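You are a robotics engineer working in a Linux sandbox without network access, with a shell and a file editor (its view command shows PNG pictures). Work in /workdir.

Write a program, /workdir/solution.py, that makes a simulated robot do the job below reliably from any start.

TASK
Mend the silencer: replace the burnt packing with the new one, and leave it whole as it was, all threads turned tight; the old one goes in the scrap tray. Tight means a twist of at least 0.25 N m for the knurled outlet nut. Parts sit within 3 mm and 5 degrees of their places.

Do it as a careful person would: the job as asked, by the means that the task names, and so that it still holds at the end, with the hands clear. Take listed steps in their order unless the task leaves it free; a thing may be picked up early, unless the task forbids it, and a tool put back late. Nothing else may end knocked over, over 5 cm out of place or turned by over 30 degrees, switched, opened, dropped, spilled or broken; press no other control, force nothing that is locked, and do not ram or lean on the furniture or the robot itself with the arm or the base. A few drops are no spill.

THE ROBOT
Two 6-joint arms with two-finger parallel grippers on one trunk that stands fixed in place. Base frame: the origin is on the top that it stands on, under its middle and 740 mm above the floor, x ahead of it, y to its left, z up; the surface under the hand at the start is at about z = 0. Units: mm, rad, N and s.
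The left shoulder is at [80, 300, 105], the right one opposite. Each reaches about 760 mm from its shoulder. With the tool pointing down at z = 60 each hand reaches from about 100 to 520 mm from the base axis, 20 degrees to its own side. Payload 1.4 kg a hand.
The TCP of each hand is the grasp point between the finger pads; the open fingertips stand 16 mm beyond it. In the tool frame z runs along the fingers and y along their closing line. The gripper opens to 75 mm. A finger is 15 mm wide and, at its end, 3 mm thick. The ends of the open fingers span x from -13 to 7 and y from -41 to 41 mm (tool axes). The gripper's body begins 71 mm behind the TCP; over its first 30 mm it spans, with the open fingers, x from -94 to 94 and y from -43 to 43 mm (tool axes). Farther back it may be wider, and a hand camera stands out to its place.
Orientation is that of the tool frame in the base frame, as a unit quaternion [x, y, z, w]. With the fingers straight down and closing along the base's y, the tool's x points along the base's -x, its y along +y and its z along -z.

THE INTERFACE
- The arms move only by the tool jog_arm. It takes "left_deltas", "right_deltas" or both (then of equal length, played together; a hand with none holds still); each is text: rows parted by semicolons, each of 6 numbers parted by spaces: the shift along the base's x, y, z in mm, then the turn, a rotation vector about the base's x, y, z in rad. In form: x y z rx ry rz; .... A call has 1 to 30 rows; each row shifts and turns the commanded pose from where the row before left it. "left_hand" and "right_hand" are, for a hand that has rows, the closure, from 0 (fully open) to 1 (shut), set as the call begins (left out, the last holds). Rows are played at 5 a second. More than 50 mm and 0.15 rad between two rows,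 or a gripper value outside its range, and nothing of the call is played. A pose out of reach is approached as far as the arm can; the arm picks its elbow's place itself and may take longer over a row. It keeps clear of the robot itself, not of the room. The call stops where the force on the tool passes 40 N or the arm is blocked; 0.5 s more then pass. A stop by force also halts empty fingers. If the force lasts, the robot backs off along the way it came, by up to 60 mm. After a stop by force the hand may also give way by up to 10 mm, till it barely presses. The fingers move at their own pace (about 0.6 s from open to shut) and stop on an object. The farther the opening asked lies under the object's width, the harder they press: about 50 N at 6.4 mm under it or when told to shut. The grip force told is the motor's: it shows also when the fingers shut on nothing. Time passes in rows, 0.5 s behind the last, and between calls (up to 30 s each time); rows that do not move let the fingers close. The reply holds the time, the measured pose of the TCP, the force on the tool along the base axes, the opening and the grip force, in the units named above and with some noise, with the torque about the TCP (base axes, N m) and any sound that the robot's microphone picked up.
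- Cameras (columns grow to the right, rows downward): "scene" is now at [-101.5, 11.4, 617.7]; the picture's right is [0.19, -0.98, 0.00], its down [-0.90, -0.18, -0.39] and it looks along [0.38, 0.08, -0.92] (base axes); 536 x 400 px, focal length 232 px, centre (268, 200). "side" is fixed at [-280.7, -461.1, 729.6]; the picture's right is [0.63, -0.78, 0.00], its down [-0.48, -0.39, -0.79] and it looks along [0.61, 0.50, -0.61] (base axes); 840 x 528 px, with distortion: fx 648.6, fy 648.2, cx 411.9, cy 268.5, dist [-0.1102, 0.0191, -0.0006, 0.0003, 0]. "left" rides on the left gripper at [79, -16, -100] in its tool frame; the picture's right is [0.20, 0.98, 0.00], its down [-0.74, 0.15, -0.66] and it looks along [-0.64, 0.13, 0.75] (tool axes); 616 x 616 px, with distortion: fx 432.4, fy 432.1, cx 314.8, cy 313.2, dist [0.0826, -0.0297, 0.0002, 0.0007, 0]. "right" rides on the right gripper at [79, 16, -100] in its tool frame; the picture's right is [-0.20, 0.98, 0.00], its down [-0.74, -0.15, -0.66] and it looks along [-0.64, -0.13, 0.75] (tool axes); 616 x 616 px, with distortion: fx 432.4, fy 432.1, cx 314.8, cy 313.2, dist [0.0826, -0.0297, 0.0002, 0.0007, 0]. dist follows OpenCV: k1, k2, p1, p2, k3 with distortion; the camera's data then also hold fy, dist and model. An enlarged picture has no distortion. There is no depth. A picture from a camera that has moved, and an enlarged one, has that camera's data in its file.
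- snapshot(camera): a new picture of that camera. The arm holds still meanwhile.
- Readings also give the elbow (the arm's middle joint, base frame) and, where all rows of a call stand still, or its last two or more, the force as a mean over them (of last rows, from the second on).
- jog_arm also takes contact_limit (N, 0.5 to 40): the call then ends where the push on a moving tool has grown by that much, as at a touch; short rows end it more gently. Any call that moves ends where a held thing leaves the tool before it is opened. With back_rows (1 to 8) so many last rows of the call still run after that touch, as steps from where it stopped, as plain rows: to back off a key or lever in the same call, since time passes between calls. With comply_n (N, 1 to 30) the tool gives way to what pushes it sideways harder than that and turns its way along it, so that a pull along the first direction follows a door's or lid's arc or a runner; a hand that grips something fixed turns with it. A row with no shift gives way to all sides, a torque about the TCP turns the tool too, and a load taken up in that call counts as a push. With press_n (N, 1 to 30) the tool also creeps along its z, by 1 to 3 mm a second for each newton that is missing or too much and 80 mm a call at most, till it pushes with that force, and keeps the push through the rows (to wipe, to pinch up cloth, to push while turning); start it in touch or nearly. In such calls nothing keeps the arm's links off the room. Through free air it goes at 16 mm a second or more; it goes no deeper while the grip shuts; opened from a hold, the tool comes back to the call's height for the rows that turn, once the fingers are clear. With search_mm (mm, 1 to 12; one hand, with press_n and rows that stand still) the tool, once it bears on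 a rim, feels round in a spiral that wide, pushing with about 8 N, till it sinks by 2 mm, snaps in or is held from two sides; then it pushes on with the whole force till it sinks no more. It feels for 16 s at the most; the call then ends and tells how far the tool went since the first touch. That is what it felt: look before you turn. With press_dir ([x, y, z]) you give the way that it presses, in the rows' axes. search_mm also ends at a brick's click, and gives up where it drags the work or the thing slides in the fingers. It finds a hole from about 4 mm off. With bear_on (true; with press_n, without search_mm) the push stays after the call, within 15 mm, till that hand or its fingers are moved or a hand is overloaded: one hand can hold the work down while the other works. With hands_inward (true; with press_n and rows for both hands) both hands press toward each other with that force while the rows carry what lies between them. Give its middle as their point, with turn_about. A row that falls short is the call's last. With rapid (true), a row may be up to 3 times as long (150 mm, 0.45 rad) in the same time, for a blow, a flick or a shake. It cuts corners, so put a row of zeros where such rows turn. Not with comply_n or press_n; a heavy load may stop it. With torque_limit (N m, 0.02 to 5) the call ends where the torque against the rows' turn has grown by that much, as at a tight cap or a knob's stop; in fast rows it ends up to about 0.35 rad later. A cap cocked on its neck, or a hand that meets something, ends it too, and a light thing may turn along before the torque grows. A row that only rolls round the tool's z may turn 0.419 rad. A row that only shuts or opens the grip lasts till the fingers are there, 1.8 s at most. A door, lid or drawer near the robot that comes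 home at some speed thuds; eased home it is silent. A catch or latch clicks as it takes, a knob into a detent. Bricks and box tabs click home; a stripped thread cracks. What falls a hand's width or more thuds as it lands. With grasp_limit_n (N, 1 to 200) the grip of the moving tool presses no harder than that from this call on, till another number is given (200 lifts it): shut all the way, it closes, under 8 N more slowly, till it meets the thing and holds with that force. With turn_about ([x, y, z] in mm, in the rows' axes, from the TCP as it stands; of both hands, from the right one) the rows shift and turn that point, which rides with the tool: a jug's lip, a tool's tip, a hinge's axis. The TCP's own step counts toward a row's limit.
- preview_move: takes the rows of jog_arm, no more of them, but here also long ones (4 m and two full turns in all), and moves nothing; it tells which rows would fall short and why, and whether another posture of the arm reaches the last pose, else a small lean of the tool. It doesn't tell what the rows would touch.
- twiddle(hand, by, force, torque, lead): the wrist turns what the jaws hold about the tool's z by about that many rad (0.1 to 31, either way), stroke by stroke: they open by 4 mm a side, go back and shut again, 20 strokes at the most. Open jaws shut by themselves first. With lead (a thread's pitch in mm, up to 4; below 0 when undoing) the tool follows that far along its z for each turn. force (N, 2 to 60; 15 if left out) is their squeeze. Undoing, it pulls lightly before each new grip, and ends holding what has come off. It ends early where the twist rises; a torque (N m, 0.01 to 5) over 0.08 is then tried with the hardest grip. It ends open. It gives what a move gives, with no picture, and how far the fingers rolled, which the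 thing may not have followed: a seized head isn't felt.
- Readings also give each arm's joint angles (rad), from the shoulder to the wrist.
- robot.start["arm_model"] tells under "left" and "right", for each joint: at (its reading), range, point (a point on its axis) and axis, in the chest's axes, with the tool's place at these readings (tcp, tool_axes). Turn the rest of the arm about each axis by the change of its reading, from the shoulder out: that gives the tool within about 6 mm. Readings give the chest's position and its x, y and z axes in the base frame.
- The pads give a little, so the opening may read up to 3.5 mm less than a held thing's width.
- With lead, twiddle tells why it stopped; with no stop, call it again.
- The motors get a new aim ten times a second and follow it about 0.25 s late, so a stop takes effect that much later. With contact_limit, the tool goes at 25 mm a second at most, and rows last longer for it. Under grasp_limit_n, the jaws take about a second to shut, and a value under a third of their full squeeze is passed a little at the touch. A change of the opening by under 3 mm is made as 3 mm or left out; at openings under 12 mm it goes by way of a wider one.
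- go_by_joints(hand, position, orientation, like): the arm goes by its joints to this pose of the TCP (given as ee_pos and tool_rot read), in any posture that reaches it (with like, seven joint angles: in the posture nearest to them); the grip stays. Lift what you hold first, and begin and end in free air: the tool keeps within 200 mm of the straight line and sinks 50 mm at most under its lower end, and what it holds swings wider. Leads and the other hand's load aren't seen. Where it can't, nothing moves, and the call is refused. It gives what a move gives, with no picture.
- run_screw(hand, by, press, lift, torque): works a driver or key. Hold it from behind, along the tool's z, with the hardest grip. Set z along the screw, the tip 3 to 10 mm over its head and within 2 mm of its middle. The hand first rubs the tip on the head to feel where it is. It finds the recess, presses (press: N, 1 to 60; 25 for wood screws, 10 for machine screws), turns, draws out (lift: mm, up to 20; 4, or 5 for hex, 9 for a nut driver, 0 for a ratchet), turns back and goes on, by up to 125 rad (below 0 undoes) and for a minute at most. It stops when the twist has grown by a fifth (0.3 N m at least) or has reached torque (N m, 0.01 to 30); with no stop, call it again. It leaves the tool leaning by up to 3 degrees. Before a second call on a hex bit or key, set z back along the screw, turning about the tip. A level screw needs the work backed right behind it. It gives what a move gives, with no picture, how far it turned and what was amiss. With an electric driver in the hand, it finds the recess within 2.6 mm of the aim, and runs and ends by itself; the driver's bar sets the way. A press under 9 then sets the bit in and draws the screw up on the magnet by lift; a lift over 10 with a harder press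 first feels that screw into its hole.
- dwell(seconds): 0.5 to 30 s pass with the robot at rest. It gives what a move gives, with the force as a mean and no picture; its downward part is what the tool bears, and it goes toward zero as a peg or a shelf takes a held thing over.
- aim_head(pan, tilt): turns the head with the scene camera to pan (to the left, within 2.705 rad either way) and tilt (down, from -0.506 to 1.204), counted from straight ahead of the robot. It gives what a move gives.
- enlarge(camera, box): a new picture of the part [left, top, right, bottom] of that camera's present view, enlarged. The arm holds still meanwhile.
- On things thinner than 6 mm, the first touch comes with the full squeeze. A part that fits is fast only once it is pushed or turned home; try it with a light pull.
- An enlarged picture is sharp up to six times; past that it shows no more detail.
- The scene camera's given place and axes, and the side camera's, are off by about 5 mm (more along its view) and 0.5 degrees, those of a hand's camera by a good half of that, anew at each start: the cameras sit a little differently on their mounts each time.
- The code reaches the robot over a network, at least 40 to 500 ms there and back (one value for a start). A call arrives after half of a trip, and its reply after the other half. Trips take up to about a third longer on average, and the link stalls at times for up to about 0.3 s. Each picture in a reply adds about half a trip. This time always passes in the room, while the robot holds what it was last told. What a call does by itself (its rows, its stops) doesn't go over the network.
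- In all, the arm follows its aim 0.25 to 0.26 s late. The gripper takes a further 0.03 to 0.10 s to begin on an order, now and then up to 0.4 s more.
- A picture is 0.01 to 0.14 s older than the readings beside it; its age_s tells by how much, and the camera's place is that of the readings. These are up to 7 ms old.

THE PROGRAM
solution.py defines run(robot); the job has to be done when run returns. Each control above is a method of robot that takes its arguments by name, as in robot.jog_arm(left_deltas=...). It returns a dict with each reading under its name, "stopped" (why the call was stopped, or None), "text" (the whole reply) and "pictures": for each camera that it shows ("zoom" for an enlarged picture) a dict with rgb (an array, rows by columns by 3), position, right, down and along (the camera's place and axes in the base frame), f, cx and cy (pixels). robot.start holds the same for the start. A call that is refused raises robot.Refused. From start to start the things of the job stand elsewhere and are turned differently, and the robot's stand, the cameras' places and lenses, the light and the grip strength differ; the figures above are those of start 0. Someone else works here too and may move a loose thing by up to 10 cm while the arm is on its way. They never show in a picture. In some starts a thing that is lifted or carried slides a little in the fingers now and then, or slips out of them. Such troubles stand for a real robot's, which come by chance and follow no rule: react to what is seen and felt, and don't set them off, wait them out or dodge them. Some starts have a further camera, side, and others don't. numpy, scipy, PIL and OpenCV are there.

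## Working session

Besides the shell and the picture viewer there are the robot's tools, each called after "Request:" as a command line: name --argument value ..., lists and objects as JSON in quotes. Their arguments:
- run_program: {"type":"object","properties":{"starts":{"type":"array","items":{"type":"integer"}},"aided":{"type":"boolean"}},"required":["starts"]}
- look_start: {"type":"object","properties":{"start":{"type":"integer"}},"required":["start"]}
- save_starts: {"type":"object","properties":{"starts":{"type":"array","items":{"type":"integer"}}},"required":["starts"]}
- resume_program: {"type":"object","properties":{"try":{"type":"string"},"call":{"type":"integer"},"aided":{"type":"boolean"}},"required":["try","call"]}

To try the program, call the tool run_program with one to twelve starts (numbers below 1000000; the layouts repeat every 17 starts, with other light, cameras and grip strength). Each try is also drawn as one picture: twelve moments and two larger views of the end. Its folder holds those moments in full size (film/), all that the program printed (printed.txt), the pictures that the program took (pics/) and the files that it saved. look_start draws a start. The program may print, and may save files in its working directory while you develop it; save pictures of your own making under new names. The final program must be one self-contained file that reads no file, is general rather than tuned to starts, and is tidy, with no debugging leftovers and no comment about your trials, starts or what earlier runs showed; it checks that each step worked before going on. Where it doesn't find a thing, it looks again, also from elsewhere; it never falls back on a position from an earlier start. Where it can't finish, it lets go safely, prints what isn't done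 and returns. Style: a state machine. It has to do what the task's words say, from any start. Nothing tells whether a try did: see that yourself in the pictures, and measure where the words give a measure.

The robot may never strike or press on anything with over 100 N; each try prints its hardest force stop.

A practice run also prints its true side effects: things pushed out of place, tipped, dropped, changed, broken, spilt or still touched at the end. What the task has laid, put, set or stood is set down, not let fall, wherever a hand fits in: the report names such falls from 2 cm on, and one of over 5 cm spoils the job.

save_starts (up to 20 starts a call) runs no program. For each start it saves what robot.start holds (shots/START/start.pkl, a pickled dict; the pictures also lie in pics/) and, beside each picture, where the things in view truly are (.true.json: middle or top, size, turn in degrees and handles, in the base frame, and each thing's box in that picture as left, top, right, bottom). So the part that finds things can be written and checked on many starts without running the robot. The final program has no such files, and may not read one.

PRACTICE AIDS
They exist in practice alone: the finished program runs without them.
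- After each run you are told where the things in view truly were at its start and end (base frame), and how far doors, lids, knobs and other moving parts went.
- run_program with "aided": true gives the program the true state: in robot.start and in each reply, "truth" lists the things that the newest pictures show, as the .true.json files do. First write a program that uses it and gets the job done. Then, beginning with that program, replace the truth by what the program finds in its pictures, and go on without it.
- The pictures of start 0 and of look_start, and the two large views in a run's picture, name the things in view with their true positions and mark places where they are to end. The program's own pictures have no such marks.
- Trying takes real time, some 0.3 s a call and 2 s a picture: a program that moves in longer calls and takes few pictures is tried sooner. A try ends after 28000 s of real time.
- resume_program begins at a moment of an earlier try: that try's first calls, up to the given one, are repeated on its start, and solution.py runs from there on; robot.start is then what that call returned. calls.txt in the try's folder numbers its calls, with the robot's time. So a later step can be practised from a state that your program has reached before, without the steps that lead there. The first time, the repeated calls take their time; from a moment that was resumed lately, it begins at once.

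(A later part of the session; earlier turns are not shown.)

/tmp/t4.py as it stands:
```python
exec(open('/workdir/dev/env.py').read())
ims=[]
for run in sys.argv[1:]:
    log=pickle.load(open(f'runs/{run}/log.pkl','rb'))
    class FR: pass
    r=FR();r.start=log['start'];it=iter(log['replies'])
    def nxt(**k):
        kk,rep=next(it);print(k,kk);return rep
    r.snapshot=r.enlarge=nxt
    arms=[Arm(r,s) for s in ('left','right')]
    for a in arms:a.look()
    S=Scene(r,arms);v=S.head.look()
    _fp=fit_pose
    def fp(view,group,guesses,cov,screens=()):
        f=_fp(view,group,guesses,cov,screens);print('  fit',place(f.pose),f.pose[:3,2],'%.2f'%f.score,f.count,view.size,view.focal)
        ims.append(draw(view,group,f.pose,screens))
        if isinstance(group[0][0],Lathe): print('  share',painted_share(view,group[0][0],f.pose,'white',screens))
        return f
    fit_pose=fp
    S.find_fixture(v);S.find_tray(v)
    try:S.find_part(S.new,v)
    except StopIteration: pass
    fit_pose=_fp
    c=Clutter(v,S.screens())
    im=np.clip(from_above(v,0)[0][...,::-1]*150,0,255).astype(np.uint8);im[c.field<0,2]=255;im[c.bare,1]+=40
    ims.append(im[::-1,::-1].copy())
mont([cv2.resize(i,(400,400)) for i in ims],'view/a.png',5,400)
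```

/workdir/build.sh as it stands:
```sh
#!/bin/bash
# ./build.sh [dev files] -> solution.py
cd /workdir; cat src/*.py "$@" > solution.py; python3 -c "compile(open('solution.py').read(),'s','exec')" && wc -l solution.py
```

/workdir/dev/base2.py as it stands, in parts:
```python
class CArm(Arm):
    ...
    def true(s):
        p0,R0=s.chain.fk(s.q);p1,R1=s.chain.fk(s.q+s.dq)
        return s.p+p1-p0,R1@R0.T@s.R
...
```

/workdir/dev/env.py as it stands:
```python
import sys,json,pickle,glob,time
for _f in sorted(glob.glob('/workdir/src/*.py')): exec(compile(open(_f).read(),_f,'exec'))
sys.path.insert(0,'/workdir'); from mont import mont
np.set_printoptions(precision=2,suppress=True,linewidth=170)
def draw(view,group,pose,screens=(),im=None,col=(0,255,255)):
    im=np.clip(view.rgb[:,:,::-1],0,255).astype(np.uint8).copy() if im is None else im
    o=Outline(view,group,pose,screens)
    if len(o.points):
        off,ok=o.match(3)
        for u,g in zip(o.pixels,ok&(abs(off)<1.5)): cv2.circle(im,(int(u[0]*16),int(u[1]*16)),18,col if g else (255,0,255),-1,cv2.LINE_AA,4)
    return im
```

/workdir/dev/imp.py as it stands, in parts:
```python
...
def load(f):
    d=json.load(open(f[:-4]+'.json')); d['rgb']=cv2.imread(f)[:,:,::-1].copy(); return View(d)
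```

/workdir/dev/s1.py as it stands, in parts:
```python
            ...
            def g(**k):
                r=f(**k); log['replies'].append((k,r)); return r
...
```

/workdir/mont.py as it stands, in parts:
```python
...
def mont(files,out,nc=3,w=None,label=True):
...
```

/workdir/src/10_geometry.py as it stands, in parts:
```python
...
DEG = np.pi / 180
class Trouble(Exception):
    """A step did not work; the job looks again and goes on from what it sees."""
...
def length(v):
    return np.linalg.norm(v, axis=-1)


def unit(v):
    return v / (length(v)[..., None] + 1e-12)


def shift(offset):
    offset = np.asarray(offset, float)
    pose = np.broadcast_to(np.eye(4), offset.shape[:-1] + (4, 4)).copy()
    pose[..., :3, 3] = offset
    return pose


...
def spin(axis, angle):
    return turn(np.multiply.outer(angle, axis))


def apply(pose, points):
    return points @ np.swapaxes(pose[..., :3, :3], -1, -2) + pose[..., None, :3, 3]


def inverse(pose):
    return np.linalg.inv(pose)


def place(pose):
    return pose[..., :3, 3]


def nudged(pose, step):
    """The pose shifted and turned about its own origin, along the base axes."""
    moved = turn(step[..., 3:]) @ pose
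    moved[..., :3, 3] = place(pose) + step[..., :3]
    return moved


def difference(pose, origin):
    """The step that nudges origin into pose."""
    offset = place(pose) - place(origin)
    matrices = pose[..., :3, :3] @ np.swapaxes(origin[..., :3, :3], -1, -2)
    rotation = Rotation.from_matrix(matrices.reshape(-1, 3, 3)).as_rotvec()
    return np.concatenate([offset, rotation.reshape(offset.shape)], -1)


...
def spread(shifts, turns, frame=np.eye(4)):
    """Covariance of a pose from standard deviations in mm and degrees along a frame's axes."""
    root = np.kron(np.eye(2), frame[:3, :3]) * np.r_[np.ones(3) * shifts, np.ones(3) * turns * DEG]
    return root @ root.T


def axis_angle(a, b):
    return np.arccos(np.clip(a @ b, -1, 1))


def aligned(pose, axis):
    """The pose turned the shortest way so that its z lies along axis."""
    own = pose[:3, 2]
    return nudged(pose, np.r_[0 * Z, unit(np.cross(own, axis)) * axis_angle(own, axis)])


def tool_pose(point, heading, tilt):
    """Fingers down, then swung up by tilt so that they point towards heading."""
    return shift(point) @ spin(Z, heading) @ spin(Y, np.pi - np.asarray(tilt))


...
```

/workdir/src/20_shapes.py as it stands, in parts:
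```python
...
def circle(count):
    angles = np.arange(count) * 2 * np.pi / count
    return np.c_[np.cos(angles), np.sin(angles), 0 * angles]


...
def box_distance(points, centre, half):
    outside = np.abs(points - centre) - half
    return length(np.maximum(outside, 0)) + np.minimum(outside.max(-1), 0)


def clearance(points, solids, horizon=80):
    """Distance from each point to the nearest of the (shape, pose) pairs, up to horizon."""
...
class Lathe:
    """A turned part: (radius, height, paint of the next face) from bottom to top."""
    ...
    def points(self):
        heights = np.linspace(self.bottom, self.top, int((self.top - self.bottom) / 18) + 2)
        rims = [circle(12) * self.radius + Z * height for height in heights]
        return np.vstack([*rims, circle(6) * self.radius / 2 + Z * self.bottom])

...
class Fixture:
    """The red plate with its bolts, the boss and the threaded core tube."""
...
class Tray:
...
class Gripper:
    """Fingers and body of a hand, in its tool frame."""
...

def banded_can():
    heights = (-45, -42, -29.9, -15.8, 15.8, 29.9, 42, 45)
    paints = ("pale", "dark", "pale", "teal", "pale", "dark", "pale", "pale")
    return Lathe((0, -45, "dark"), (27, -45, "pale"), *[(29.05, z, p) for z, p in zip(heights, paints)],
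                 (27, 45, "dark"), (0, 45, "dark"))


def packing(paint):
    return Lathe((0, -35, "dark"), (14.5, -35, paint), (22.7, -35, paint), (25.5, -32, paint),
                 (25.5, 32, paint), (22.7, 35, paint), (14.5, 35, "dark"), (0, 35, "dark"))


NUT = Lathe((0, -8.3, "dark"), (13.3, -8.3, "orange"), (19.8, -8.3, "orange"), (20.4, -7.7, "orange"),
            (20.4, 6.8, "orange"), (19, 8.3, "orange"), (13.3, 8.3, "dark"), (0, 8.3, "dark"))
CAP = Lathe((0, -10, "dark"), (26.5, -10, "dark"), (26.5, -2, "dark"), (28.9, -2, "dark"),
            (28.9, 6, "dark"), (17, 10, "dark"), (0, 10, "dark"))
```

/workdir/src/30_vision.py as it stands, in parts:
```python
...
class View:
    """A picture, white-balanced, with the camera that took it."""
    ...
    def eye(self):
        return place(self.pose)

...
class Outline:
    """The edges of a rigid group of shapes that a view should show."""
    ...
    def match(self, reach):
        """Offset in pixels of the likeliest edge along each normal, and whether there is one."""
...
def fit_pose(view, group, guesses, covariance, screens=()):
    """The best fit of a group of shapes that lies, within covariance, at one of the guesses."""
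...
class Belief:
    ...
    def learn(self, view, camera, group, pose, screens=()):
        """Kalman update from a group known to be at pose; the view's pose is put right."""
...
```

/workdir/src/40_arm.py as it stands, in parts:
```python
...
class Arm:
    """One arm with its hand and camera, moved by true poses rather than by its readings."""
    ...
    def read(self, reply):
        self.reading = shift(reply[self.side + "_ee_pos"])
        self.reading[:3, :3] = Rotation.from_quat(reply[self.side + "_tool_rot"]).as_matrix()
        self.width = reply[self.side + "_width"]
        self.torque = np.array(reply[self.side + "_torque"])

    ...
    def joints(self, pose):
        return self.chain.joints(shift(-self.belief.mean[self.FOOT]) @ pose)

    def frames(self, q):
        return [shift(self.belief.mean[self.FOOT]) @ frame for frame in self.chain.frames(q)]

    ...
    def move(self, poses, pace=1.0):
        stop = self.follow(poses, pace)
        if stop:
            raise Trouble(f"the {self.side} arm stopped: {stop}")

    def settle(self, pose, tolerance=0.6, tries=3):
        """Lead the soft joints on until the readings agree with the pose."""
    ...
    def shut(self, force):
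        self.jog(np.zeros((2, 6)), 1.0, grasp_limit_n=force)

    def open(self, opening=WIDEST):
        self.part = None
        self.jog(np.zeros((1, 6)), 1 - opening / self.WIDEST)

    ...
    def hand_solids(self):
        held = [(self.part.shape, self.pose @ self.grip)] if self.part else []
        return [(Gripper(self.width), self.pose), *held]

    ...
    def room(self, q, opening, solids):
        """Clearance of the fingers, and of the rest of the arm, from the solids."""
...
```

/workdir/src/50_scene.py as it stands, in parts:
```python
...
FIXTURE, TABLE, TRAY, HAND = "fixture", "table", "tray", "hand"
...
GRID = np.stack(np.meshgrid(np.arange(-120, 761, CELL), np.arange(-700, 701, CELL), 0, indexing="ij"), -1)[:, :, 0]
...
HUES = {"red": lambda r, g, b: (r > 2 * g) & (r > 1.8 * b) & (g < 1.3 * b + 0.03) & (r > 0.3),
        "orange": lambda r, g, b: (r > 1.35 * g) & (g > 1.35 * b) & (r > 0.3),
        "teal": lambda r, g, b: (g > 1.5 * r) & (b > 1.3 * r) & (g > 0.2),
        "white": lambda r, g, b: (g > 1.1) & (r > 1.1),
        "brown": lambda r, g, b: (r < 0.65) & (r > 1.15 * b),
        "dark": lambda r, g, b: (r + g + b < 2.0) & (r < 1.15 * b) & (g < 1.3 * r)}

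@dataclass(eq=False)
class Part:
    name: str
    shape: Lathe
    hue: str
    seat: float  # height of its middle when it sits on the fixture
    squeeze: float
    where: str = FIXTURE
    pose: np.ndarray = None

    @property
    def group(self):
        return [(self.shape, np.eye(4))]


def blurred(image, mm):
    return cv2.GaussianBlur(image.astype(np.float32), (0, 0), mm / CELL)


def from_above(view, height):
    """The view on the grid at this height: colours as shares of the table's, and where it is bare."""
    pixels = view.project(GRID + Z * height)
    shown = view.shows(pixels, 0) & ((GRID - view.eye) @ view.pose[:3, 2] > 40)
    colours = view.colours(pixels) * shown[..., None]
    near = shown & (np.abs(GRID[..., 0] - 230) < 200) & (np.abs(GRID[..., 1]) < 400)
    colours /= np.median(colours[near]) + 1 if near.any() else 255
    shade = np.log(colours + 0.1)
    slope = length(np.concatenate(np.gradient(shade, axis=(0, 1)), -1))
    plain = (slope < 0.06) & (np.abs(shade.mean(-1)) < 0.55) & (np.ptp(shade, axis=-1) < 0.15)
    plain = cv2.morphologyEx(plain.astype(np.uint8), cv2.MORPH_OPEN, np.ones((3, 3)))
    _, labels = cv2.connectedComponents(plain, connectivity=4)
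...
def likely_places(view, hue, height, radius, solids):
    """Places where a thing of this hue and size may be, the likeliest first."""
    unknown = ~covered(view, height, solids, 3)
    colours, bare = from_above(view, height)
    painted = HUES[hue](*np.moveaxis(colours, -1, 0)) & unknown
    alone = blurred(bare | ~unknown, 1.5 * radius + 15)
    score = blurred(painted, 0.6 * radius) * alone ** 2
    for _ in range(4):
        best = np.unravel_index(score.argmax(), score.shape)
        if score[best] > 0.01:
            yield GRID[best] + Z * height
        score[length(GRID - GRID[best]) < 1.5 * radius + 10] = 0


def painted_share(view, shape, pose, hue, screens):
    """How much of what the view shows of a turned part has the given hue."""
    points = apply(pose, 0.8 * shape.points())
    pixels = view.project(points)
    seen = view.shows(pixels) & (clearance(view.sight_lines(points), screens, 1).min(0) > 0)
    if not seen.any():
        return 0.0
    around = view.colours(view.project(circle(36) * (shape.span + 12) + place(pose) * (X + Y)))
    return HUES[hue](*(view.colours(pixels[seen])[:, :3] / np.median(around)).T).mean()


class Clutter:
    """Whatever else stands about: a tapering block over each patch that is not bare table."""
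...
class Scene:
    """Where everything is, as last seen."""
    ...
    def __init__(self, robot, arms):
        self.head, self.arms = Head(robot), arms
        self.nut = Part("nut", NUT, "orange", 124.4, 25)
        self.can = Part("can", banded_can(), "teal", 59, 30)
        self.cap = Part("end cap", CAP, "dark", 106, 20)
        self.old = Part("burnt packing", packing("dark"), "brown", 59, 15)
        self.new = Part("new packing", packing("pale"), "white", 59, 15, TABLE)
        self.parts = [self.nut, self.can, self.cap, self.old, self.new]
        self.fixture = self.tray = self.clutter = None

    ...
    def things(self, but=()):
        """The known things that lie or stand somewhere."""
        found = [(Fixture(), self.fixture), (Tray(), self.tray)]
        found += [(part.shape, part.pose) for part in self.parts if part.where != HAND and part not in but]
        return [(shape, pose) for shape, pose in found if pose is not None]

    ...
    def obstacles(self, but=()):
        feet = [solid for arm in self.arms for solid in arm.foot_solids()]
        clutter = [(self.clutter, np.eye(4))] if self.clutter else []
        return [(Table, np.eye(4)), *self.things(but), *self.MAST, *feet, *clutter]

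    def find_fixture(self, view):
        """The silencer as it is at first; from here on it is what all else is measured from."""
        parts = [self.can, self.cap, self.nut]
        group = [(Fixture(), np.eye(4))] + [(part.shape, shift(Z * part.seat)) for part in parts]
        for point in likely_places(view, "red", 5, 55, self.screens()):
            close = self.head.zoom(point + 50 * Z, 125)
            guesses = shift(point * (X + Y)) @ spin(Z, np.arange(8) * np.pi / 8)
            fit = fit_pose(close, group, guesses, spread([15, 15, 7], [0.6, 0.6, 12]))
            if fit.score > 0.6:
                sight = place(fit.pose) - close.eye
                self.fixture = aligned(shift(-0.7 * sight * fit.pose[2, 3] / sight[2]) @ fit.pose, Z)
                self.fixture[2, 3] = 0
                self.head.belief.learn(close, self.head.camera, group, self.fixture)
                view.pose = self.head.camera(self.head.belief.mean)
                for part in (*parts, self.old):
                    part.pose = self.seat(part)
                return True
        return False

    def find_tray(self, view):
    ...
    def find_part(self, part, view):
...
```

```bash
cd /workdir && cat > /tmp/t5.py <<'E'
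exec(open('/workdir/dev/env.py').read())
ims=[]
P=[pickle.load(open(f'runs/{r}/log.pkl','rb'))['replies'][2][1]['pictures']['scene'] for r in ('010_start10','010_start11')]
P+=[[l for l in pickle.load(open(f'runs/008_start{s}/log.pkl','rb'))[0] if l[0]=='scene'][0][2] for s in (0,7)]
for p in P:
    v=View(p);c,b=from_above(v,25)
    im=np.clip(c[...,::-1]*150,0,255).astype(np.uint8);ims.append(im[::-1,::-1].copy())
    im=im.copy();im[HUES['white'](*np.moveaxis(c,-1,0))]=(0,0,255);im[b,1]+=40;ims.append(im[::-1,::-1].copy())
    print(list(likely_places(v,'white',25,25,[])))
mont(ims,'view/a.png',4,480)
E
python3 /tmp/t5.py
```

```text
[array([-36., 140.,  25.]), array([ 716., -700.,   25.]), array([-40., 188.,  25.]), array([-36.,  92.,  25.])]
[array([ 760., -392.,   25.]), array([ 760., -148.,   25.]), array([ 760., -100.,   25.]), array([ 760., -440.,   25.])]
[array([ 760., -152.,   25.]), array([ 760., -324.,   25.]), array([ 760., -476.,   25.]), array([ 268., -216.,   25.])]
[array([ 348., -272.,   25.]), array([-44., 232.,  25.]), array([ -44., -600.,   25.]), array([-44., 184.,  25.])]
```

View /workdir/view/a.png

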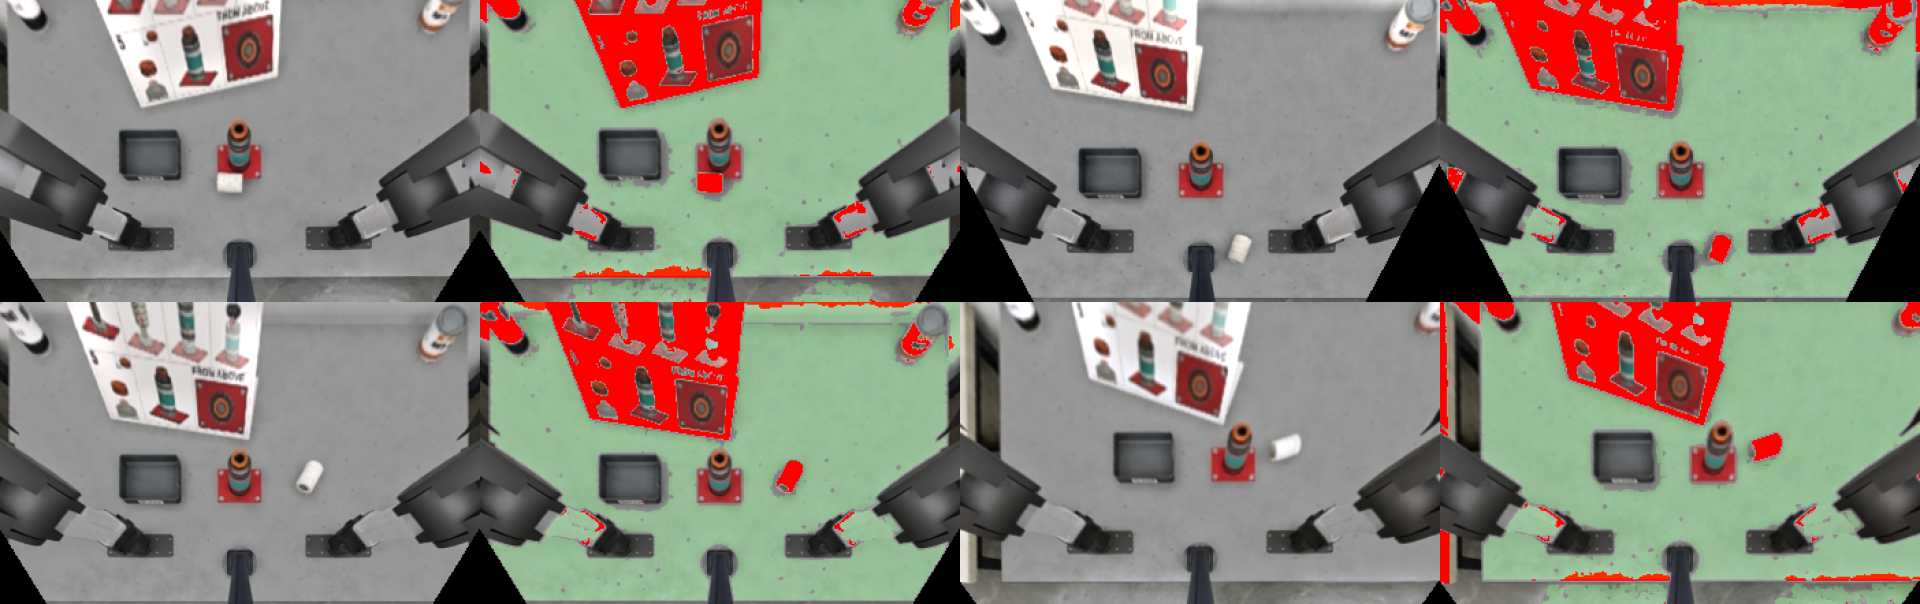

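```bash
cd /workdir && python3 - <<'E'
s=open('src/50_scene.py').read()
old=s[s.index("    painted = HUES[hue](*np.moveaxis(colours"):s.index("def painted_share(")]
new='''    painted = HUES[hue](*np.moveaxis(colours, -1, 0)) & unknown
    density = blurred(painted * np.where(bare, 0.2, 1), 0.8 * radius)
    peaks = (density == cv2.dilate(density, np.ones((7, 7)))) & (density > 0.04)
    rings = [np.abs(length(GRID - peak) - 1.5 * radius - 25) < 10 for peak in GRID[peaks]]
    scores = np.sqrt(density[peaks]) * [((bare & ~painted) | ~unknown)[ring].mean() ** 2 for ring in rings]
    return GRID[peaks][np.argsort(-scores)[:5]] + Z * height


'''
s=s.replace(old,new)
open('src/50_scene.py','w').write(s)
E
python3 /tmp/t5.py;  python3 /tmp/t4.py 010_start10 010_start11 | grep box | head -4
```

```text
[array([-40., 140.,  25.]), array([228.,  28.,  25.]), array([-44., 320.,  25.]), array([ 716., -700.,   25.]), array([548., -92.,  25.])]
[array([  36., -120.,   25.]), array([760., -92.,  25.]), array([ 760., -524.,   25.]), array([ 760., -312.,   25.]), array([ 64., 396.,  25.])]
[array([ 256., -208.,   25.]), array([ 760., -144.,   25.]), array([ 760., -504.,   25.]), array([ 648., -560.,   25.]), array([ 760., -328.,   25.])]
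[array([ 340., -256.,   25.]), array([ -48., -592.,   25.]), array([-48., 232.,  25.]), array([ -52., -432.,   25.]), array([ -52., -336.,   25.])]
{'camera': 'scene', 'box': [229, 154, 313, 238]} {'camera': 'scene', 'box': [239, 155, 323, 239]}
{'camera': 'scene', 'box': [139, 153, 224, 239]} {'camera': 'scene', 'box': [128, 158, 214, 245]}
{'camera': 'scene', 'box': [232, 194, 283, 245]} {'camera': 'scene', 'box': [208, 250, 267, 310]}
{'camera': 'scene', 'box': [96, 291, 161, 356]} {'camera': 'scene', 'box': [274, 252, 334, 311]}
```

```bash
cd /workdir && python3 - <<'E'
s=open('src/20_shapes.py').read()
old=s[s.index("def banded_can"):s.index("def packing(")]
new='''def banded_can(*end):
    heights = (-45, -42, -29.9, -15.8, 15.8, 29.9, 42)
    paints = ("pale", "dark", "pale", "teal", "pale", "dark", "pale")
    return Lathe((0, -45, "dark"), (27, -45, "pale"), *[(29.05, z, p) for z, p in zip(heights, paints)], *end)


'''
s=s.replace(old,new)
s=s.replace('''NUT = Lathe(''','''CAN = banded_can((29.05, 45, "pale"), (27, 45, "dark"), (0, 45, "dark"))
CAPPED_CAN = banded_can((29.05, 45, "dark"), (28.9, 53, "dark"), (17, 57, "dark"), (0, 57, "dark"))
NUT = Lathe(''')
open('src/20_shapes.py','w').write(s)
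s=open('src/50_scene.py').read()
old=s[s.index("@dataclass(eq=False)\nclass Part"):s.index("def blurred")]
new='''@dataclass(eq=False)
class Part:
    name: str
    shape: Lathe
    hue: str
    seat: float  # height of its middle when it sits on the fixture
    gates: tuple  # heights of its middle at which it has to pass an edge on its way down to there
    squeeze: float
    where: str = FIXTURE
    pose: np.ndarray = None

    @property
    def group(self):
        return [(self.shape, np.eye(4))]

    @property
    def flat(self):
        return self.shape.top < 15

    @property
    def opening(self):
        return min(2 * self.shape.radius + 18, Arm.WIDEST)

    @property
    def approach(self):
        """How far the open hand draws back along its fingers to be clear of it."""
        return 30.0 if self.flat else self.shape.span + 20


'''
s=s.replace(old,new)
old=s[s.index('        self.nut = Part('):s.index("        self.fixture = self.tray")]
new='''        self.nut = Part("nut", NUT, "orange", 124.4, (139.3,), 25)
        self.can = Part("can", CAPPED_CAN, "teal", 59, (176, 139, 94, 69), 30)
        self.old = Part("burnt packing", packing("dark"), "brown", 59, (166,), 15)
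        self.new = Part("new packing", packing("pale"), "white", 59, (166,), 15, TABLE)
        self.parts = [self.nut, self.can, self.old, self.new]
'''
s=s.replace(old,new).replace("parts = [self.can, self.cap, self.nut]","parts = [self.can, self.nut]")
open('src/50_scene.py','w').write(s)
E
cat > src/60_plan.py <<'E'
# ------------------------------------------------------------------ planning

AROUND = spin(Z, np.arange(36) * np.pi / 18)


@dataclass
class Berth:
    """A place where a part rests, and the height from which it comes straight down to it."""

    where: str
    pose: np.ndarray
    lift: float


def grips_for(part):
    """Poses of the part between the fingers, and how much each falls short of the ideal."""
    if part.flat:
        choices = [(tilt, 0, 10.5, abs(tilt) / 40) for tilt in range(-25, 26, 5)]
    else:
        choices = [(tilt, height, 0, abs(abs(tilt) - 45) / 50 + abs(height - 8) / 60)
                   for tilt in range(-85, 86, 10) for height in (-4, 8, 20)]
    tools = [tool_pose(Z * height, 0, tilt * DEG) @ shift(-Z * depth) for tilt, height, depth, _ in choices]
    return inverse(np.array(tools)), np.array([choice[3] for choice in choices])


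class Planner:
    """Chooses grips, stances and ways that the joints allow and that touch nothing."""

    def __init__(self, scene):
        self.scene = scene

    def seat(self, part):
        return Berth(FIXTURE, self.scene.seat(part), part.gates[0] + 10 - part.seat)

    def berth_of(self, part):
        lift = part.gates[0] + 10 - part.pose[2, 3] if part.where == FIXTURE else 45
        return Berth(part.where, part.pose, lift)

    def in_tray(self, part):
        for offset in (0 * X, -20 * X, 25 * Y, -25 * Y):
            yield Berth(TRAY, self.scene.tray @ shift(offset + Z * (Tray.FLOOR - part.shape.bottom)), 55)

    def parking(self, arm, part):
        """Bare spots within easy reach of the arm and well away from everything else."""
        scene = self.scene
        cost = length(GRID - place(scene.fixture)) / 400 + np.abs(length(GRID - arm.chain.foot) - 290) / 120
        for _, pose in scene.things([part]):
            cost += np.maximum(200 - length((GRID - place(pose))[..., :2]), 0) / 50
        cost += np.maximum(110 - clearance(GRID + 30 * Z, scene.obstacles([part])[1:], 110), 0) / 20
        cost[blurred(scene.clutter.bare, 20) < 0.9] = np.inf
        for _ in range(3):
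            spot = GRID[np.unravel_index(cost.argmin(), cost.shape)]
            cost[length(GRID - spot) < 70] = np.inf
            yield Berth(TABLE, shift(spot - Z * part.shape.bottom), 35)

    def stances(self, arm, part, berth, grips):
        """Tool poses all round the berth for each grip, and their merit; -inf where they won't do."""
        tools = berth.pose @ AROUND @ inverse(grips)[:, None]
        backed = tools @ shift(-Z * part.approach)
        q = arm.joints(np.array([tools, backed, shift(Z * berth.lift) @ tools]))
        margin = arm.margin(q).min(0)
        able = (margin > 0.07) & (np.abs(q[..., 4]).max(0) < 1.25)
        merit = np.full(able.shape, -np.inf)
        if able.any():
            q = q[:2, able]
            fingers, body = np.min(arm.room(q, part.opening, self.scene.obstacles([part])), 1)
            body = np.minimum(body, arm.room(q[0], part.opening, [(part.shape, berth.pose)])[1] + 3)
            least = 0.5 if part.flat else 3
            ease = (3 * np.minimum(margin[able], 0.3) - 0.4 * np.abs(q[0, :, 4]) - 0.15 * np.abs(q[0, :, 5])
                    + np.minimum(body, 25) / 40 + np.minimum(fingers, 10) / 20)
            merit[able] = np.where((fingers > least) & (body > 8), ease, -np.inf)
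        return tools, merit

    def grasp(self, part, source, berths_for):
        """The best arm, tool pose and berth for taking a part from source to one of an arm's berths."""
        grips, costs = grips_for(part)
        ends = [source.pose]
        if source.pose[2, 2] < 0.9 and part.shape.top == -part.shape.bottom:
            ends.append(source.pose @ spin(X, np.pi))
        best, choice = -np.inf, None
        for arm in self.scene.arms:
            starts = [self.stances(arm, part, Berth(source.where, end, source.lift), grips) for end in ends]
            tools, taking = (np.concatenate(column, 1) for column in zip(*starts))
            usable = np.isfinite(taking).any(1)
            for berth in berths_for(arm) if usable.any() else ():
                merit = taking.max(1) - costs
                merit[usable] += self.stances(arm, part, berth, grips[usable])[1].max(1)
                k = merit.argmax()
                if merit[k] > best:
                    best, choice = merit[k], (arm, tools[k, taking[k].argmax()], grips[k], berth)
                if np.isfinite(merit[k]):
                    break
        return choice

    def stroke(self, part):
        """The arm and the longest sweep of tool poses, anticlockwise, for turning the nut."""
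        grips, costs = grips_for(part)
        best, choice = 3, None
        for arm in self.scene.arms:
            tools, merit = self.stances(arm, part, self.seat(part), grips)
            for k, able in enumerate(np.isfinite(merit)):
                for first in np.flatnonzero(able & ~np.roll(able, 1)):
                    count = np.roll(able, -first).argmin()
                    if count - 8 * costs[k] > best:
                        best, choice = count - 8 * costs[k], (arm, np.roll(tools[k], -first, 0)[:count])
        if choice is None:
            raise Trouble("no hand has room to turn the nut")
        return choice

    def gaps(self, arm, q):
        """Clearance of the arm and its load at each of these joint angles."""
        solids = self.scene.obstacles()
        gaps = np.minimum(*arm.room(q, arm.width, solids))
        if arm.part:
            load = arm.frames(q)[-1] @ arm.grip
            gaps = np.minimum(gaps, clearance(apply(load, arm.part.shape.points()), solids, 30).min(-1))
            if arm.part.shape is CAPPED_CAN:
                gaps[load[:, 2, 2] < min(0.94, load[0, 2, 2] - 0.02)] = -np.inf
        return gaps

    def route(self, arm, goal):
        """Tool poses to goal, straight in the joints or by way of higher and nearer poses."""
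        ends = [arm.pose, goal]
        first, last = arm.joints(np.array(ends))
        if not np.isfinite(last).all():
            raise Trouble(f"the {arm.side} arm cannot reach that far")
        end_gaps = 0.8 * self.gaps(arm, np.array([first, last])) - 1
        detours = []
        for end in ends:
            out = unit((place(end) - arm.chain.foot) * (X + Y))
            offsets = [Z * up + out * radial for up in (30, 60, 100, 150, 200) for radial in (0, -60, -130, 70)]
            q = arm.joints(np.array([*shift(offsets) @ end, *(end @ shift(-Z * back) for back in (40, 90))]))
            detours.append([arm.joints(end), *q[arm.margin(q) > 0.07]])
        clear = {}

        def leg(start, end):
            return np.linspace(start, end, int(np.abs(end - start).max() / 0.035) + 2)

        def is_clear(start, end):
            key = (*start, *end)
            if key not in clear:
                q = leg(start, end)
                away = np.abs(q[:, None] - [first, last]).max(-1)
                clear[key] = (self.gaps(arm, q) > np.minimum((end_gaps + 50 * away).min(1), 18)).all()
            return clear[key]

        ways = [np.array([first, a, b, last]) for a in detours[0] for b in detours[1]]
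        for way in sorted(ways, key=lambda way: length(np.diff(way, axis=0)).sum()):
            if all(is_clear(*way[[k, k + 1]]) for k in (0, 2, 1)):
                return arm.frames(np.vstack([leg(*pair) for pair in zip(way, way[1:])]))[-1]
        raise Trouble(f"no clear way for the {arm.side} arm")


E
cat > src/70_hands.py <<'E'
# ------------------------------------------------------------------ handling

def upright_over(berth, pose, height):
    """The part's pose brought onto the berth's axis, so far above it, with no needless spin."""
    goal = aligned(pose, berth.pose[:3, 2] * np.sign(pose[:3, 2] @ berth.pose[:3, 2]))
    goal[:3, 3] = place(berth.pose) + Z * height
    return goal


def line(start, end):
    return nudged(start, np.linspace(0, 1, 9)[1:, None] * difference(end, start))


class Hands:
    """Takes parts and puts them down, guided by the hand cameras."""

    def __init__(self, scene, planner):
        self.scene, self.planner = scene, planner

    def travel(self, arm, goal):
        arm.move(self.planner.route(arm, goal), 0.6 if arm.part else 1.0)

    def rest(self, arm):
        """Swing the arm aside, out of the work and of the head's view."""
        foot = arm.chain.foot
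        aside = shift(foot) @ spin(Z, np.sign(foot[1]) * 1.0) @ tool_pose([220, 0, 230], 0, 0.45)
        if length(place(arm.pose) - place(aside)) > 30:
            self.travel(arm, aside)

    def use(self, arm):
        for other in self.scene.arms:
            if other is not arm:
                self.rest(other)

    def look(self, arm):
        """A picture from the hand, which measures the part in it and calibrates the arm."""
        scene, view = self.scene, arm.look()
        if arm.part:
            self.measure_grip(arm, view)
        firm = [part for part in (scene.can,) if part.where == FIXTURE]
        group = [(Fixture(), np.eye(4))] + [(part.shape, shift(Z * part.seat)) for part in firm]
        screens = scene.things(firm)[1:] + scene.MAST + arm.hand_solids()
        arm.belief.learn(view, arm.camera, group, scene.fixture, screens)
        return view

    def measure_grip(self, arm, view):
        part, tool = arm.part, arm.pose
        screens = [(Gripper(arm.width), tool)]
        for doubt in (1, 3):
            covariance = spread([2 * doubt, 1, 2 * doubt], [1, 3 * doubt, 1], tool)
            fit = fit_pose(view, part.group, [tool @ arm.grip], covariance, screens)
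            if fit.score > 0.5:
                arm.grip = inverse(tool) @ fit.pose
                return
        raise Trouble(f"the {part.name} is not seen in the hand")

    def sight(self, arm, part):
        """Measure a resting part with the hand camera; returns how far it is from where it was."""
        view = self.look(arm)
        screens = self.scene.things([part]) + arm.hand_solids()
        slopes = arm.belief.slopes(arm.camera, part.pose)
        own = slopes @ arm.belief.covariance @ slopes.T
        loose = spread([1, 1, 2], 0.7) if part.where == FIXTURE else spread([6, 6, 1], [1, 1, 6])
        fit = fit_pose(view, part.group, [part.pose], own + loose, screens)
        if fit.score < 0.45:
            raise Trouble(f"the {part.name} is not where it was")
        moved = length(place(fit.pose) - place(part.pose))
        part.pose = fit.pose
        return moved

    def reach_for(self, arm, part, tool):
        """Bring the open fingers round the part, looking at it on the way in."""
        grip = inverse(tool) @ part.pose
        self.use(arm)
        arm.open(part.opening)
        self.travel(arm, tool @ shift(-Z * (part.approach + 8)))
        for back in (part.approach, 0.4 * part.approach, 0):
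            self.sight(arm, part)
            tool = part.pose @ inverse(grip)
            arm.move(line(arm.pose, tool @ shift(-Z * back)), 0.4)
            arm.settle(tool @ shift(-Z * back), 1.0 if back else 0.6)

    def close_on(self, arm, part):
        arm.shut(part.squeeze)
        if abs(arm.width + 1.5 - 2 * part.shape.radius) > 4.5:
            arm.open(part.opening)
            raise Trouble(f"the fingers did not close on the {part.name}")

    def lift_out(self, arm, part, height):
        """Draw the gripped part straight up and see that it has come along."""
        start = arm.pose
        arm.part, arm.grip, part.where = part, inverse(start) @ part.pose, HAND
        for rise in (min(14, height), height):
            arm.move(line(arm.pose, shift(Z * rise) @ start), 0.25)
            arm.settle(shift(Z * rise) @ start, 1.0, 2)
            self.look(arm)

    def take(self, arm, part, tool):
        self.reach_for(arm, part, tool)
        self.close_on(arm, part)
        self.lift_out(arm, part, self.planner.berth_of(part).lift)

    def tool_over(self, arm, berth, height):
        return upright_over(berth, arm.pose @ arm.grip, height) @ inverse(arm.grip)

    def steer(self, arm, berth, height, tolerance):
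        """Hold the part true over its berth, at this height."""
        for _ in range(3):
            tool = self.tool_over(arm, berth, height)
            arm.move(line(arm.pose, tool), 0.2)
            arm.settle(tool, tolerance)
            self.look(arm)
            miss = difference(self.tool_over(arm, berth, height), arm.pose)
            if length(miss[:2]) < 1.5 * tolerance and abs(miss[2]) < 2 and length(miss[3:]) < 2 * tolerance * DEG:
                return

    def height_over(self, arm, berth):
        return (arm.pose @ arm.grip)[2, 3] - berth.pose[2, 3]

    def pass_gate(self, arm, berth, gate):
        """Lower the part past an edge; if it lands on it, feel round, or lift and aim again."""
        below = max(gate - 9, -2)
        for _ in range(3):
            self.steer(arm, berth, gate + 5, 0.5)
            tool = self.tool_over(arm, berth, below)
            arm.move(line(arm.pose, tool), 0.06)
            for radius in (2.5, 4.5, None):
                self.look(arm)
                if self.height_over(arm, berth) < gate - 4:
                    return
                if radius:
                    arm.move([*shift(radius * np.tile(circle(12), (2, 1))) @ tool, tool], 0.06)
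        raise Trouble(f"the {arm.part.name} does not go down into its place")

    def put(self, arm, berth):
        """Carry the held part to the berth and set it down there, still gripped."""
        part = arm.part
        tools, merit = self.planner.stances(arm, part, berth, arm.grip[None])
        if not np.isfinite(merit).any():
            raise Trouble(f"the {part.name} cannot be put down the way it is held")
        self.travel(arm, shift(Z * berth.lift) @ tools[0, merit.argmax()])
        self.look(arm)
        if berth.where == FIXTURE:
            for gate in part.gates:
                self.pass_gate(arm, berth, gate - part.seat)
        if not (berth.where == FIXTURE and part is self.scene.nut):
            self.steer(arm, berth, 8, 1.2)
            arm.move(line(arm.pose, self.tool_over(arm, berth, -4)), 0.06)
            self.look(arm)

    def let_go(self, arm, where):
        """Open, draw back, and see where the part has come to rest."""
        part, tool = arm.part, arm.pose
        part.pose, part.where = tool @ arm.grip, where
        arm.open(part.opening)
        arm.sag = difference(arm.aim, arm.reading)
        arm.move(line(arm.pose, tool @ shift(-Z * part.approach)), 0.4)
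        self.sight(arm, part)


E
cat > src/80_job.py <<'E'
# ----------------------------------------------------------------------- job

class Job:
    """The state machine: each state is a method that returns the next one."""

    PITCH = 1.5

    def __init__(self, robot):
        self.robot = robot
        self.scene = Scene(robot, [Arm(robot, "left"), Arm(robot, "right")])
        self.planner = Planner(self.scene)
        self.hands = Hands(self.scene, self.planner)
        self.tight = False

    def run(self):
        state = self.survey
        while state:
            print(state.__name__)
            state = state()

    def survey(self):
        scene = self.scene
        for arm in scene.arms:
            self.hands.rest(arm)
        self.robot.aim_head(pan=0.0, tilt=1.0)
        view = scene.head.look()
        if not (scene.find_fixture(view) and scene.find_tray(view) and scene.find_part(scene.new, view)):
            raise Trouble("not found")
        scene.clutter = Clutter(view, scene.screens())
        return self.choose

    def choose(self):
        scene = self.scene
        if scene.old.where != TRAY:
            steps = [(scene.nut, self.unscrew_nut), (scene.can, self.lift_off_can)]
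            return next((step for part, step in steps if part.where == FIXTURE), self.scrap_packing)
        steps = [(scene.new, self.fit_packing), (scene.can, self.fit_can), (scene.nut, self.fit_nut)]
        return next((step for part, step in steps if part.where != FIXTURE), self.check if self.tight else self.tighten)

    def transfer(self, part, berths_for):
        choice = self.planner.grasp(part, self.planner.berth_of(part), berths_for)
        if choice is None:
            raise Trouble(f"no grip takes the {part.name} there")
        arm, tool, grip, berth = choice
        part.pose = tool @ grip
        self.hands.take(arm, part, tool)
        self.hands.put(arm, berth)
        self.hands.let_go(arm, berth.where)
        return self.choose

    def unscrew_nut(self):
        hands, nut = self.hands, self.scene.nut
        arm, sweep = self.planner.stroke(nut)
        seat = self.planner.seat(nut)
        climb = np.arange(len(sweep))[:, None] * Z * self.PITCH / len(AROUND)
        hands.reach_for(arm, nut, sweep[len(sweep) // 2])
        first = len(sweep) // 2
        for _ in range(20):
            level = shift(Z * (nut.pose[2, 3] - nut.seat))
            arm.move((level @ sweep)[first::-1])
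            arm.settle(level @ sweep[0], 1.0, 2)
            hands.close_on(arm, nut)
            helix = shift(climb) @ level @ sweep
            arm.move(helix)
            before = arm.pose[2, 3]
            arm.move([shift(8 * Z) @ helix[-1]], 0.1)
            if arm.pose[2, 3] > before + 4.5:
                break
            arm.move([helix[-1]], 0.2)
            arm.open(nut.opening)
            nut.pose = shift(climb[-1]) @ nut.pose
            hands.sight(arm, nut)
            first = len(sweep) - 1
        else:
            raise Trouble("the nut does not come off")
        nut.pose = arm.pose @ inverse(sweep[0]) @ seat.pose
        hands.lift_out(arm, nut, hands.planner.berth_of(nut).lift)
        hands.put(arm, next(self.planner.parking(arm, nut)))
        hands.let_go(arm, TABLE)
        return self.choose

    def lift_off_can(self):
        return self.transfer(self.scene.can, lambda arm: self.planner.parking(arm, self.scene.can))

    def scrap_packing(self):
        return self.transfer(self.scene.old, lambda _: self.planner.in_tray(self.scene.old))

    def fit_packing(self):
        return self.transfer(self.scene.new, lambda _: [self.planner.seat(self.scene.new)])

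    def fit_can(self):
        return self.transfer(self.scene.can, lambda _: [self.planner.seat(self.scene.can)])

    def fit_nut(self):
        return self.transfer(self.scene.nut, lambda _: [self.planner.seat(self.scene.nut)])

    def tighten(self):
        return None

    def check(self):
        return None


def run(robot):
    Job(robot).run()
E
cat > /tmp/t6.py <<'E'
# offline planning test on the true layouts
exec(open('/workdir/dev/env.py').read())
class FR: pass
for s in map(int,sys.argv[1:]):
    r=FR();r.start=pickle.load(open(f'shots/{s}/start.pkl','rb'));T={}
    for f in glob.glob(f'shots/{s}/pics/*.true.json'):
        for o in json.load(open(f))['things']:
            if 'centre' in o: T[o['name']]=o
    J=Job(r);S=J.scene;P=J.planner
    print(s,[a.belief.mean[15:18] for a in S.arms])
    S.fixture=shift(np.array(T['silencer can']['centre'])*[1,1,0]);S.tray=shift(np.array(T['scrap tray']['centre'])*[1,1,0])
    for p in S.parts:p.pose=S.seat(p)
    S.new.pose=shift(T['new packing']['centre'])@spin(Z,(T['new packing']['yaw']+90)*DEG)@spin(Y,np.pi/2)
    c=Clutter.__new__(Clutter);L=T['leaflet'];loc=apply(inverse(shift(np.array(L['centre'])*[1,1,0])@spin(Z,L['yaw']*DEG)),GRID)
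    c.field=box_distance(loc,0,np.array([210,96,1000]))-5;c.bare=(c.field>0)&(GRID[...,0]>150)&(abs(GRID[...,1])<520);S.clutter=c
    t=time.time();a,sw=P.stroke(S.nut);print('  stroke',a.side,len(sw),'tilt %.0f'%(axis_angle(sw[0][:3,2],-Z)/DEG),'%.1fs'%(time.time()-t))
    b=next(P.parking(a,S.nut));S.nut.pose,S.nut.where=b.pose,TABLE
    for part,bf in ((S.can,lambda a:P.parking(a,S.can)),(S.old,lambda a:P.in_tray(S.old)),(S.new,lambda a:[P.seat(S.new)]),(S.can,lambda a:[P.seat(S.can)]),(S.nut,lambda a:[P.seat(S.nut)])):
        t=time.time();ch=P.grasp(part,P.berth_of(part),bf)
        if ch is None: print('  ',part.name,'NONE');part.pose,part.where=S.seat(part),FIXTURE;continue
        a,tool,grip,b=ch;g=inverse(grip);tl,m=P.stances(a,part,b,grip[None]);q2=a.joints(tl[0,m.argmax()])
        print('  ',part.name[:5],a.side[0],'t%.0f h%.0f'%(np.arctan2(g[0,2],-g[2,2])/DEG,g[2,3]),'sw/roll',a.joints(tool)[4:],'->',place(b.pose)[:2],q2[4:],'%.1fs'%(time.time()-t))
        part.pose,part.where=b.pose,b.where
E
python3 /tmp/t6.py 0 4 10 11
```

```text
0 [array([-0.48, -0.66, -1.02]), array([-0.54,  0.53,  6.21])]
  stroke left 15 tilt 15 0.0s
   can r t45 h20 sw/roll [-0.02 -0.02] -> [ 336. -388.] [0.04 0.04] 0.3s
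   burnt r t45 h8 sw/roll [-0.02 -0.02] -> [250. 260.] [0.02 0.02] 0.3s
   new p r t55 h8 sw/roll [ 0.61 -1.46] -> [240.   0.] [-0.02 -0.01] 0.3s
   can r t45 h20 sw/roll [0.04 0.04] -> [240.   0.] [-0.02 -0.02] 0.2s
   nut l t15 h10 sw/roll [0.01 0.04] -> [240.   0.] [0.   0.02] 0.1s
4 [array([ 0.3 , -0.48,  0.28]), array([ 0.51, -0.32, -1.58])]
  stroke right 16 tilt 10 0.0s
   can l t45 h20 sw/roll [-0. -0.] -> [344. 356.] [-0.15 -0.16] 0.4s
   burnt r t45 h20 sw/roll [0.02 0.02] -> [300. 160.] [0.04 0.04] 0.3s
   new p l t-45 h8 sw/roll [0.38 0.41] -> [ 290. -100.] [-0.77  1.85] 0.2s
   can l t45 h20 sw/roll [-0.15 -0.16] -> [ 290. -100.] [-0. -0.] 0.2s
   nut r t15 h10 sw/roll [0.01 0.03] -> [ 290. -100.] [0.   0.02] 0.1s
10 [array([-0.23,  0.09,  2.78]), array([-4.01, -1.92,  1.96])]
  stroke left 13 tilt 15 0.0s
   can r t45 h20 sw/roll [0.04 0.04] -> [ 332. -196.] [0.02 0.02] 0.4s
   burnt r t45 h8 sw/roll [0.04 0.04] -> [300. 260.] [-0.05 -0.05] 0.3s
   new p l t-45 h8 sw/roll [0.51 0.59] -> [290.   0.] [-0.78  1.68] 0.2s
   can r t45 h20 sw/roll [0.02 0.02] -> [290.   0.] [0.04 0.04] 0.3s
   nut l t15 h10 sw/roll [0.02 0.06] -> [290.   0.] [-0.01 -0.04] 0.1s
11 [array([ 1.63,  2.18, -2.43]), array([ 2.76, -1.63, -0.99])]
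  stroke left 15 tilt 15 0.0s
   can l t45 h20 sw/roll [0.02 0.02] -> [ 212. -200.] [-0.05 -0.05] 0.4s
   burnt r t45 h8 sw/roll [-0.02 -0.02] -> [250. 260.] [0.02 0.02] 0.3s
   new p r t65 h8 sw/roll [-0.43  1.42] -> [240.   0.] [-0.02 -0.01] 0.3s
   can l t45 h20 sw/roll [-0.05 -0.05] -> [240.   0.] [0.02 0.02] 0.3s
   nut l t15 h10 sw/roll [0.01 0.04] -> [240.   0.] [0.   0.02] 0.1s
```

```bash
cd /workdir && python3 - <<'E'
s=open('src/60_plan.py').read()
s=s.replace('''                    + np.minimum(body, 25) / 40 + np.minimum(fingers, 10) / 20)
''','''                    + np.minimum(body, 25) / 40 + np.minimum(fingers, 10) / 20
                    - max(length(place(berth.pose) - arm.chain.foot) - 380, 0) / 250)
''')
open('src/60_plan.py','w').write(s)
E
cat > dev/hooks.py <<'E'


# ---- dev hooks
import pickle, sys, os, time, traceback
np.set_printoptions(precision=1, suppress=True, linewidth=220)
_TR = open('trace.txt', 'w', buffering=1)
_ST = {'n': 0, 'clock': 0.0, 'truth': None, 'pic': None, 'k': 0}
_K = np.array([1, 1, 1, 57.3, 57.3, 57.3])
def _t(*a): print('%3d %5.1f' % (_ST['n'], _ST['clock']), *a, file=_TR)
def _who(d=2):
    f = sys._getframe(d); n = []
    while f and len(n) < 3:
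        if f.f_code.co_name not in ('follow', 'move', 'jog', '_jog', 'learn', '_learn', '<lambda>', 'g'): n.append(f.f_code.co_name)
        f = f.f_back
    return '<'.join(n)
def _truth(name):
    t = _ST['truth']
    if not t: return ''
    t = t['things'] if isinstance(t, dict) else t
    return ' '.join('%s%s/%s' % (o['name'].split()[-1 if 'pack' not in o['name'] else 0], [int(v) for v in o['centre']], o['tilt']) for o in t if 'centre' in o and any(k in o['name'] for k in name))
_jog0 = Arm.jog
def _jog(self, steps, closure=None, **o):
    opts = dict(o); stop = _jog0(self, steps, closure, **o); r = _ST['reply']
    extra = [l for l in r['text'].split('\n') if not l.startswith(('clock', 'left_', 'right_', 'chest', 'head', 'truth')) and 'joints allow' not in l]
    _t(self.side[0], _who(), 'n%d' % len(steps), 'd', np.sum(steps, 0)[:3], '' if closure is None else 'c%.2f' % closure, opts or '', 'p', place(self.pose), 'lag', difference(self.aim, self.reading) * _K,
       'F', np.array(r[self.side + '_contact_force']), 'Tz %.2f' % self.torque[2], 'w', self.width, ('!! ' + str(extra)) if extra else '')
    return stop
Arm.jog = _jog
_fit0 = fit_pose
_NAMES = {'nut': ['nut'], 'can': ['silencer can', 'cap'], 'old': ['burnt'], 'new': ['new']}
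def fit_pose(view, group, guesses, covariance, screens=()):
    f = _fit0(view, group, guesses, covariance, screens); sh = group[0][0]
    name = type(sh).__name__[:3] if not isinstance(sh, Lathe) else 'nut' if sh is NUT else 'cap' if sh is CAP else 'can' if sh.radius > 28 else 'old' if sh.paints[3] == 'dark' else 'new'
    _t('   fit', name, _who(), 's%.2f n%d' % (f.score, f.count), 'at', place(f.pose), 'tilt %.1f' % (axis_angle(f.pose[:3, 2], Z) / DEG), 'd', difference(f.pose, guesses[0]) * _K if len(guesses) == 1 else '', _truth(_NAMES.get(name, [])))
    if not hasattr(view, 'dbg'):
        view.dbg = np.clip(view.rgb[:, :, ::-1], 0, 255).astype(np.uint8).copy(); view.dbgn = _ST['n']
    o = Outline(view, group, f.pose, screens)
    if len(o.points):
        off, ok = o.match(3)
        for u, g in zip(o.pixels, ok & (abs(off) < 1.5)):
            cv2.circle(view.dbg, (int(u[0] * 16), int(u[1] * 16)), 20, ((0, 255, 255) if name == 'Fix' else (0, 255, 0)) if g else (255, 0, 255), -1, cv2.LINE_AA, 4)
    cv2.imwrite('o%03d.jpg' % view.dbgn, view.dbg, [cv2.IMWRITE_JPEG_QUALITY, 80])
    if _SAVE_FITS: _FITS.append((_ST['n'], name, _who(), view.pose.copy(), group, guesses, covariance, screens, f))
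    return f
_SAVE_FITS = False; _FITS = []
_print0 = print
def print(*a, **k):
    if 'file' not in k: _t('==', *a)
    if 'file' in k or not (len(a) == 1 and ' ' not in str(a[0])): _print0(*a, **k)
_run0 = run
def _hook(robot):
    for name in ('snapshot', 'enlarge', 'jog_arm', 'aim_head', 'dwell'):
        def wrap(f):
            def g(**k):
                r = f(**k); _ST['n'] += 1; _ST['reply'] = r; _ST['clock'] = r.get('clock', _ST['clock']); _ST['truth'] = r.get('truth'); return r
            return g
        setattr(robot, name, wrap(getattr(robot, name)))
def run(robot):
    _hook(robot)
    try: _run0(robot)
    except Exception:
        _t(traceback.format_exc()); _print0(traceback.format_exc()[-600:])
E
./build.sh dev/hooks.py
```

```text
1491 solution.py
```

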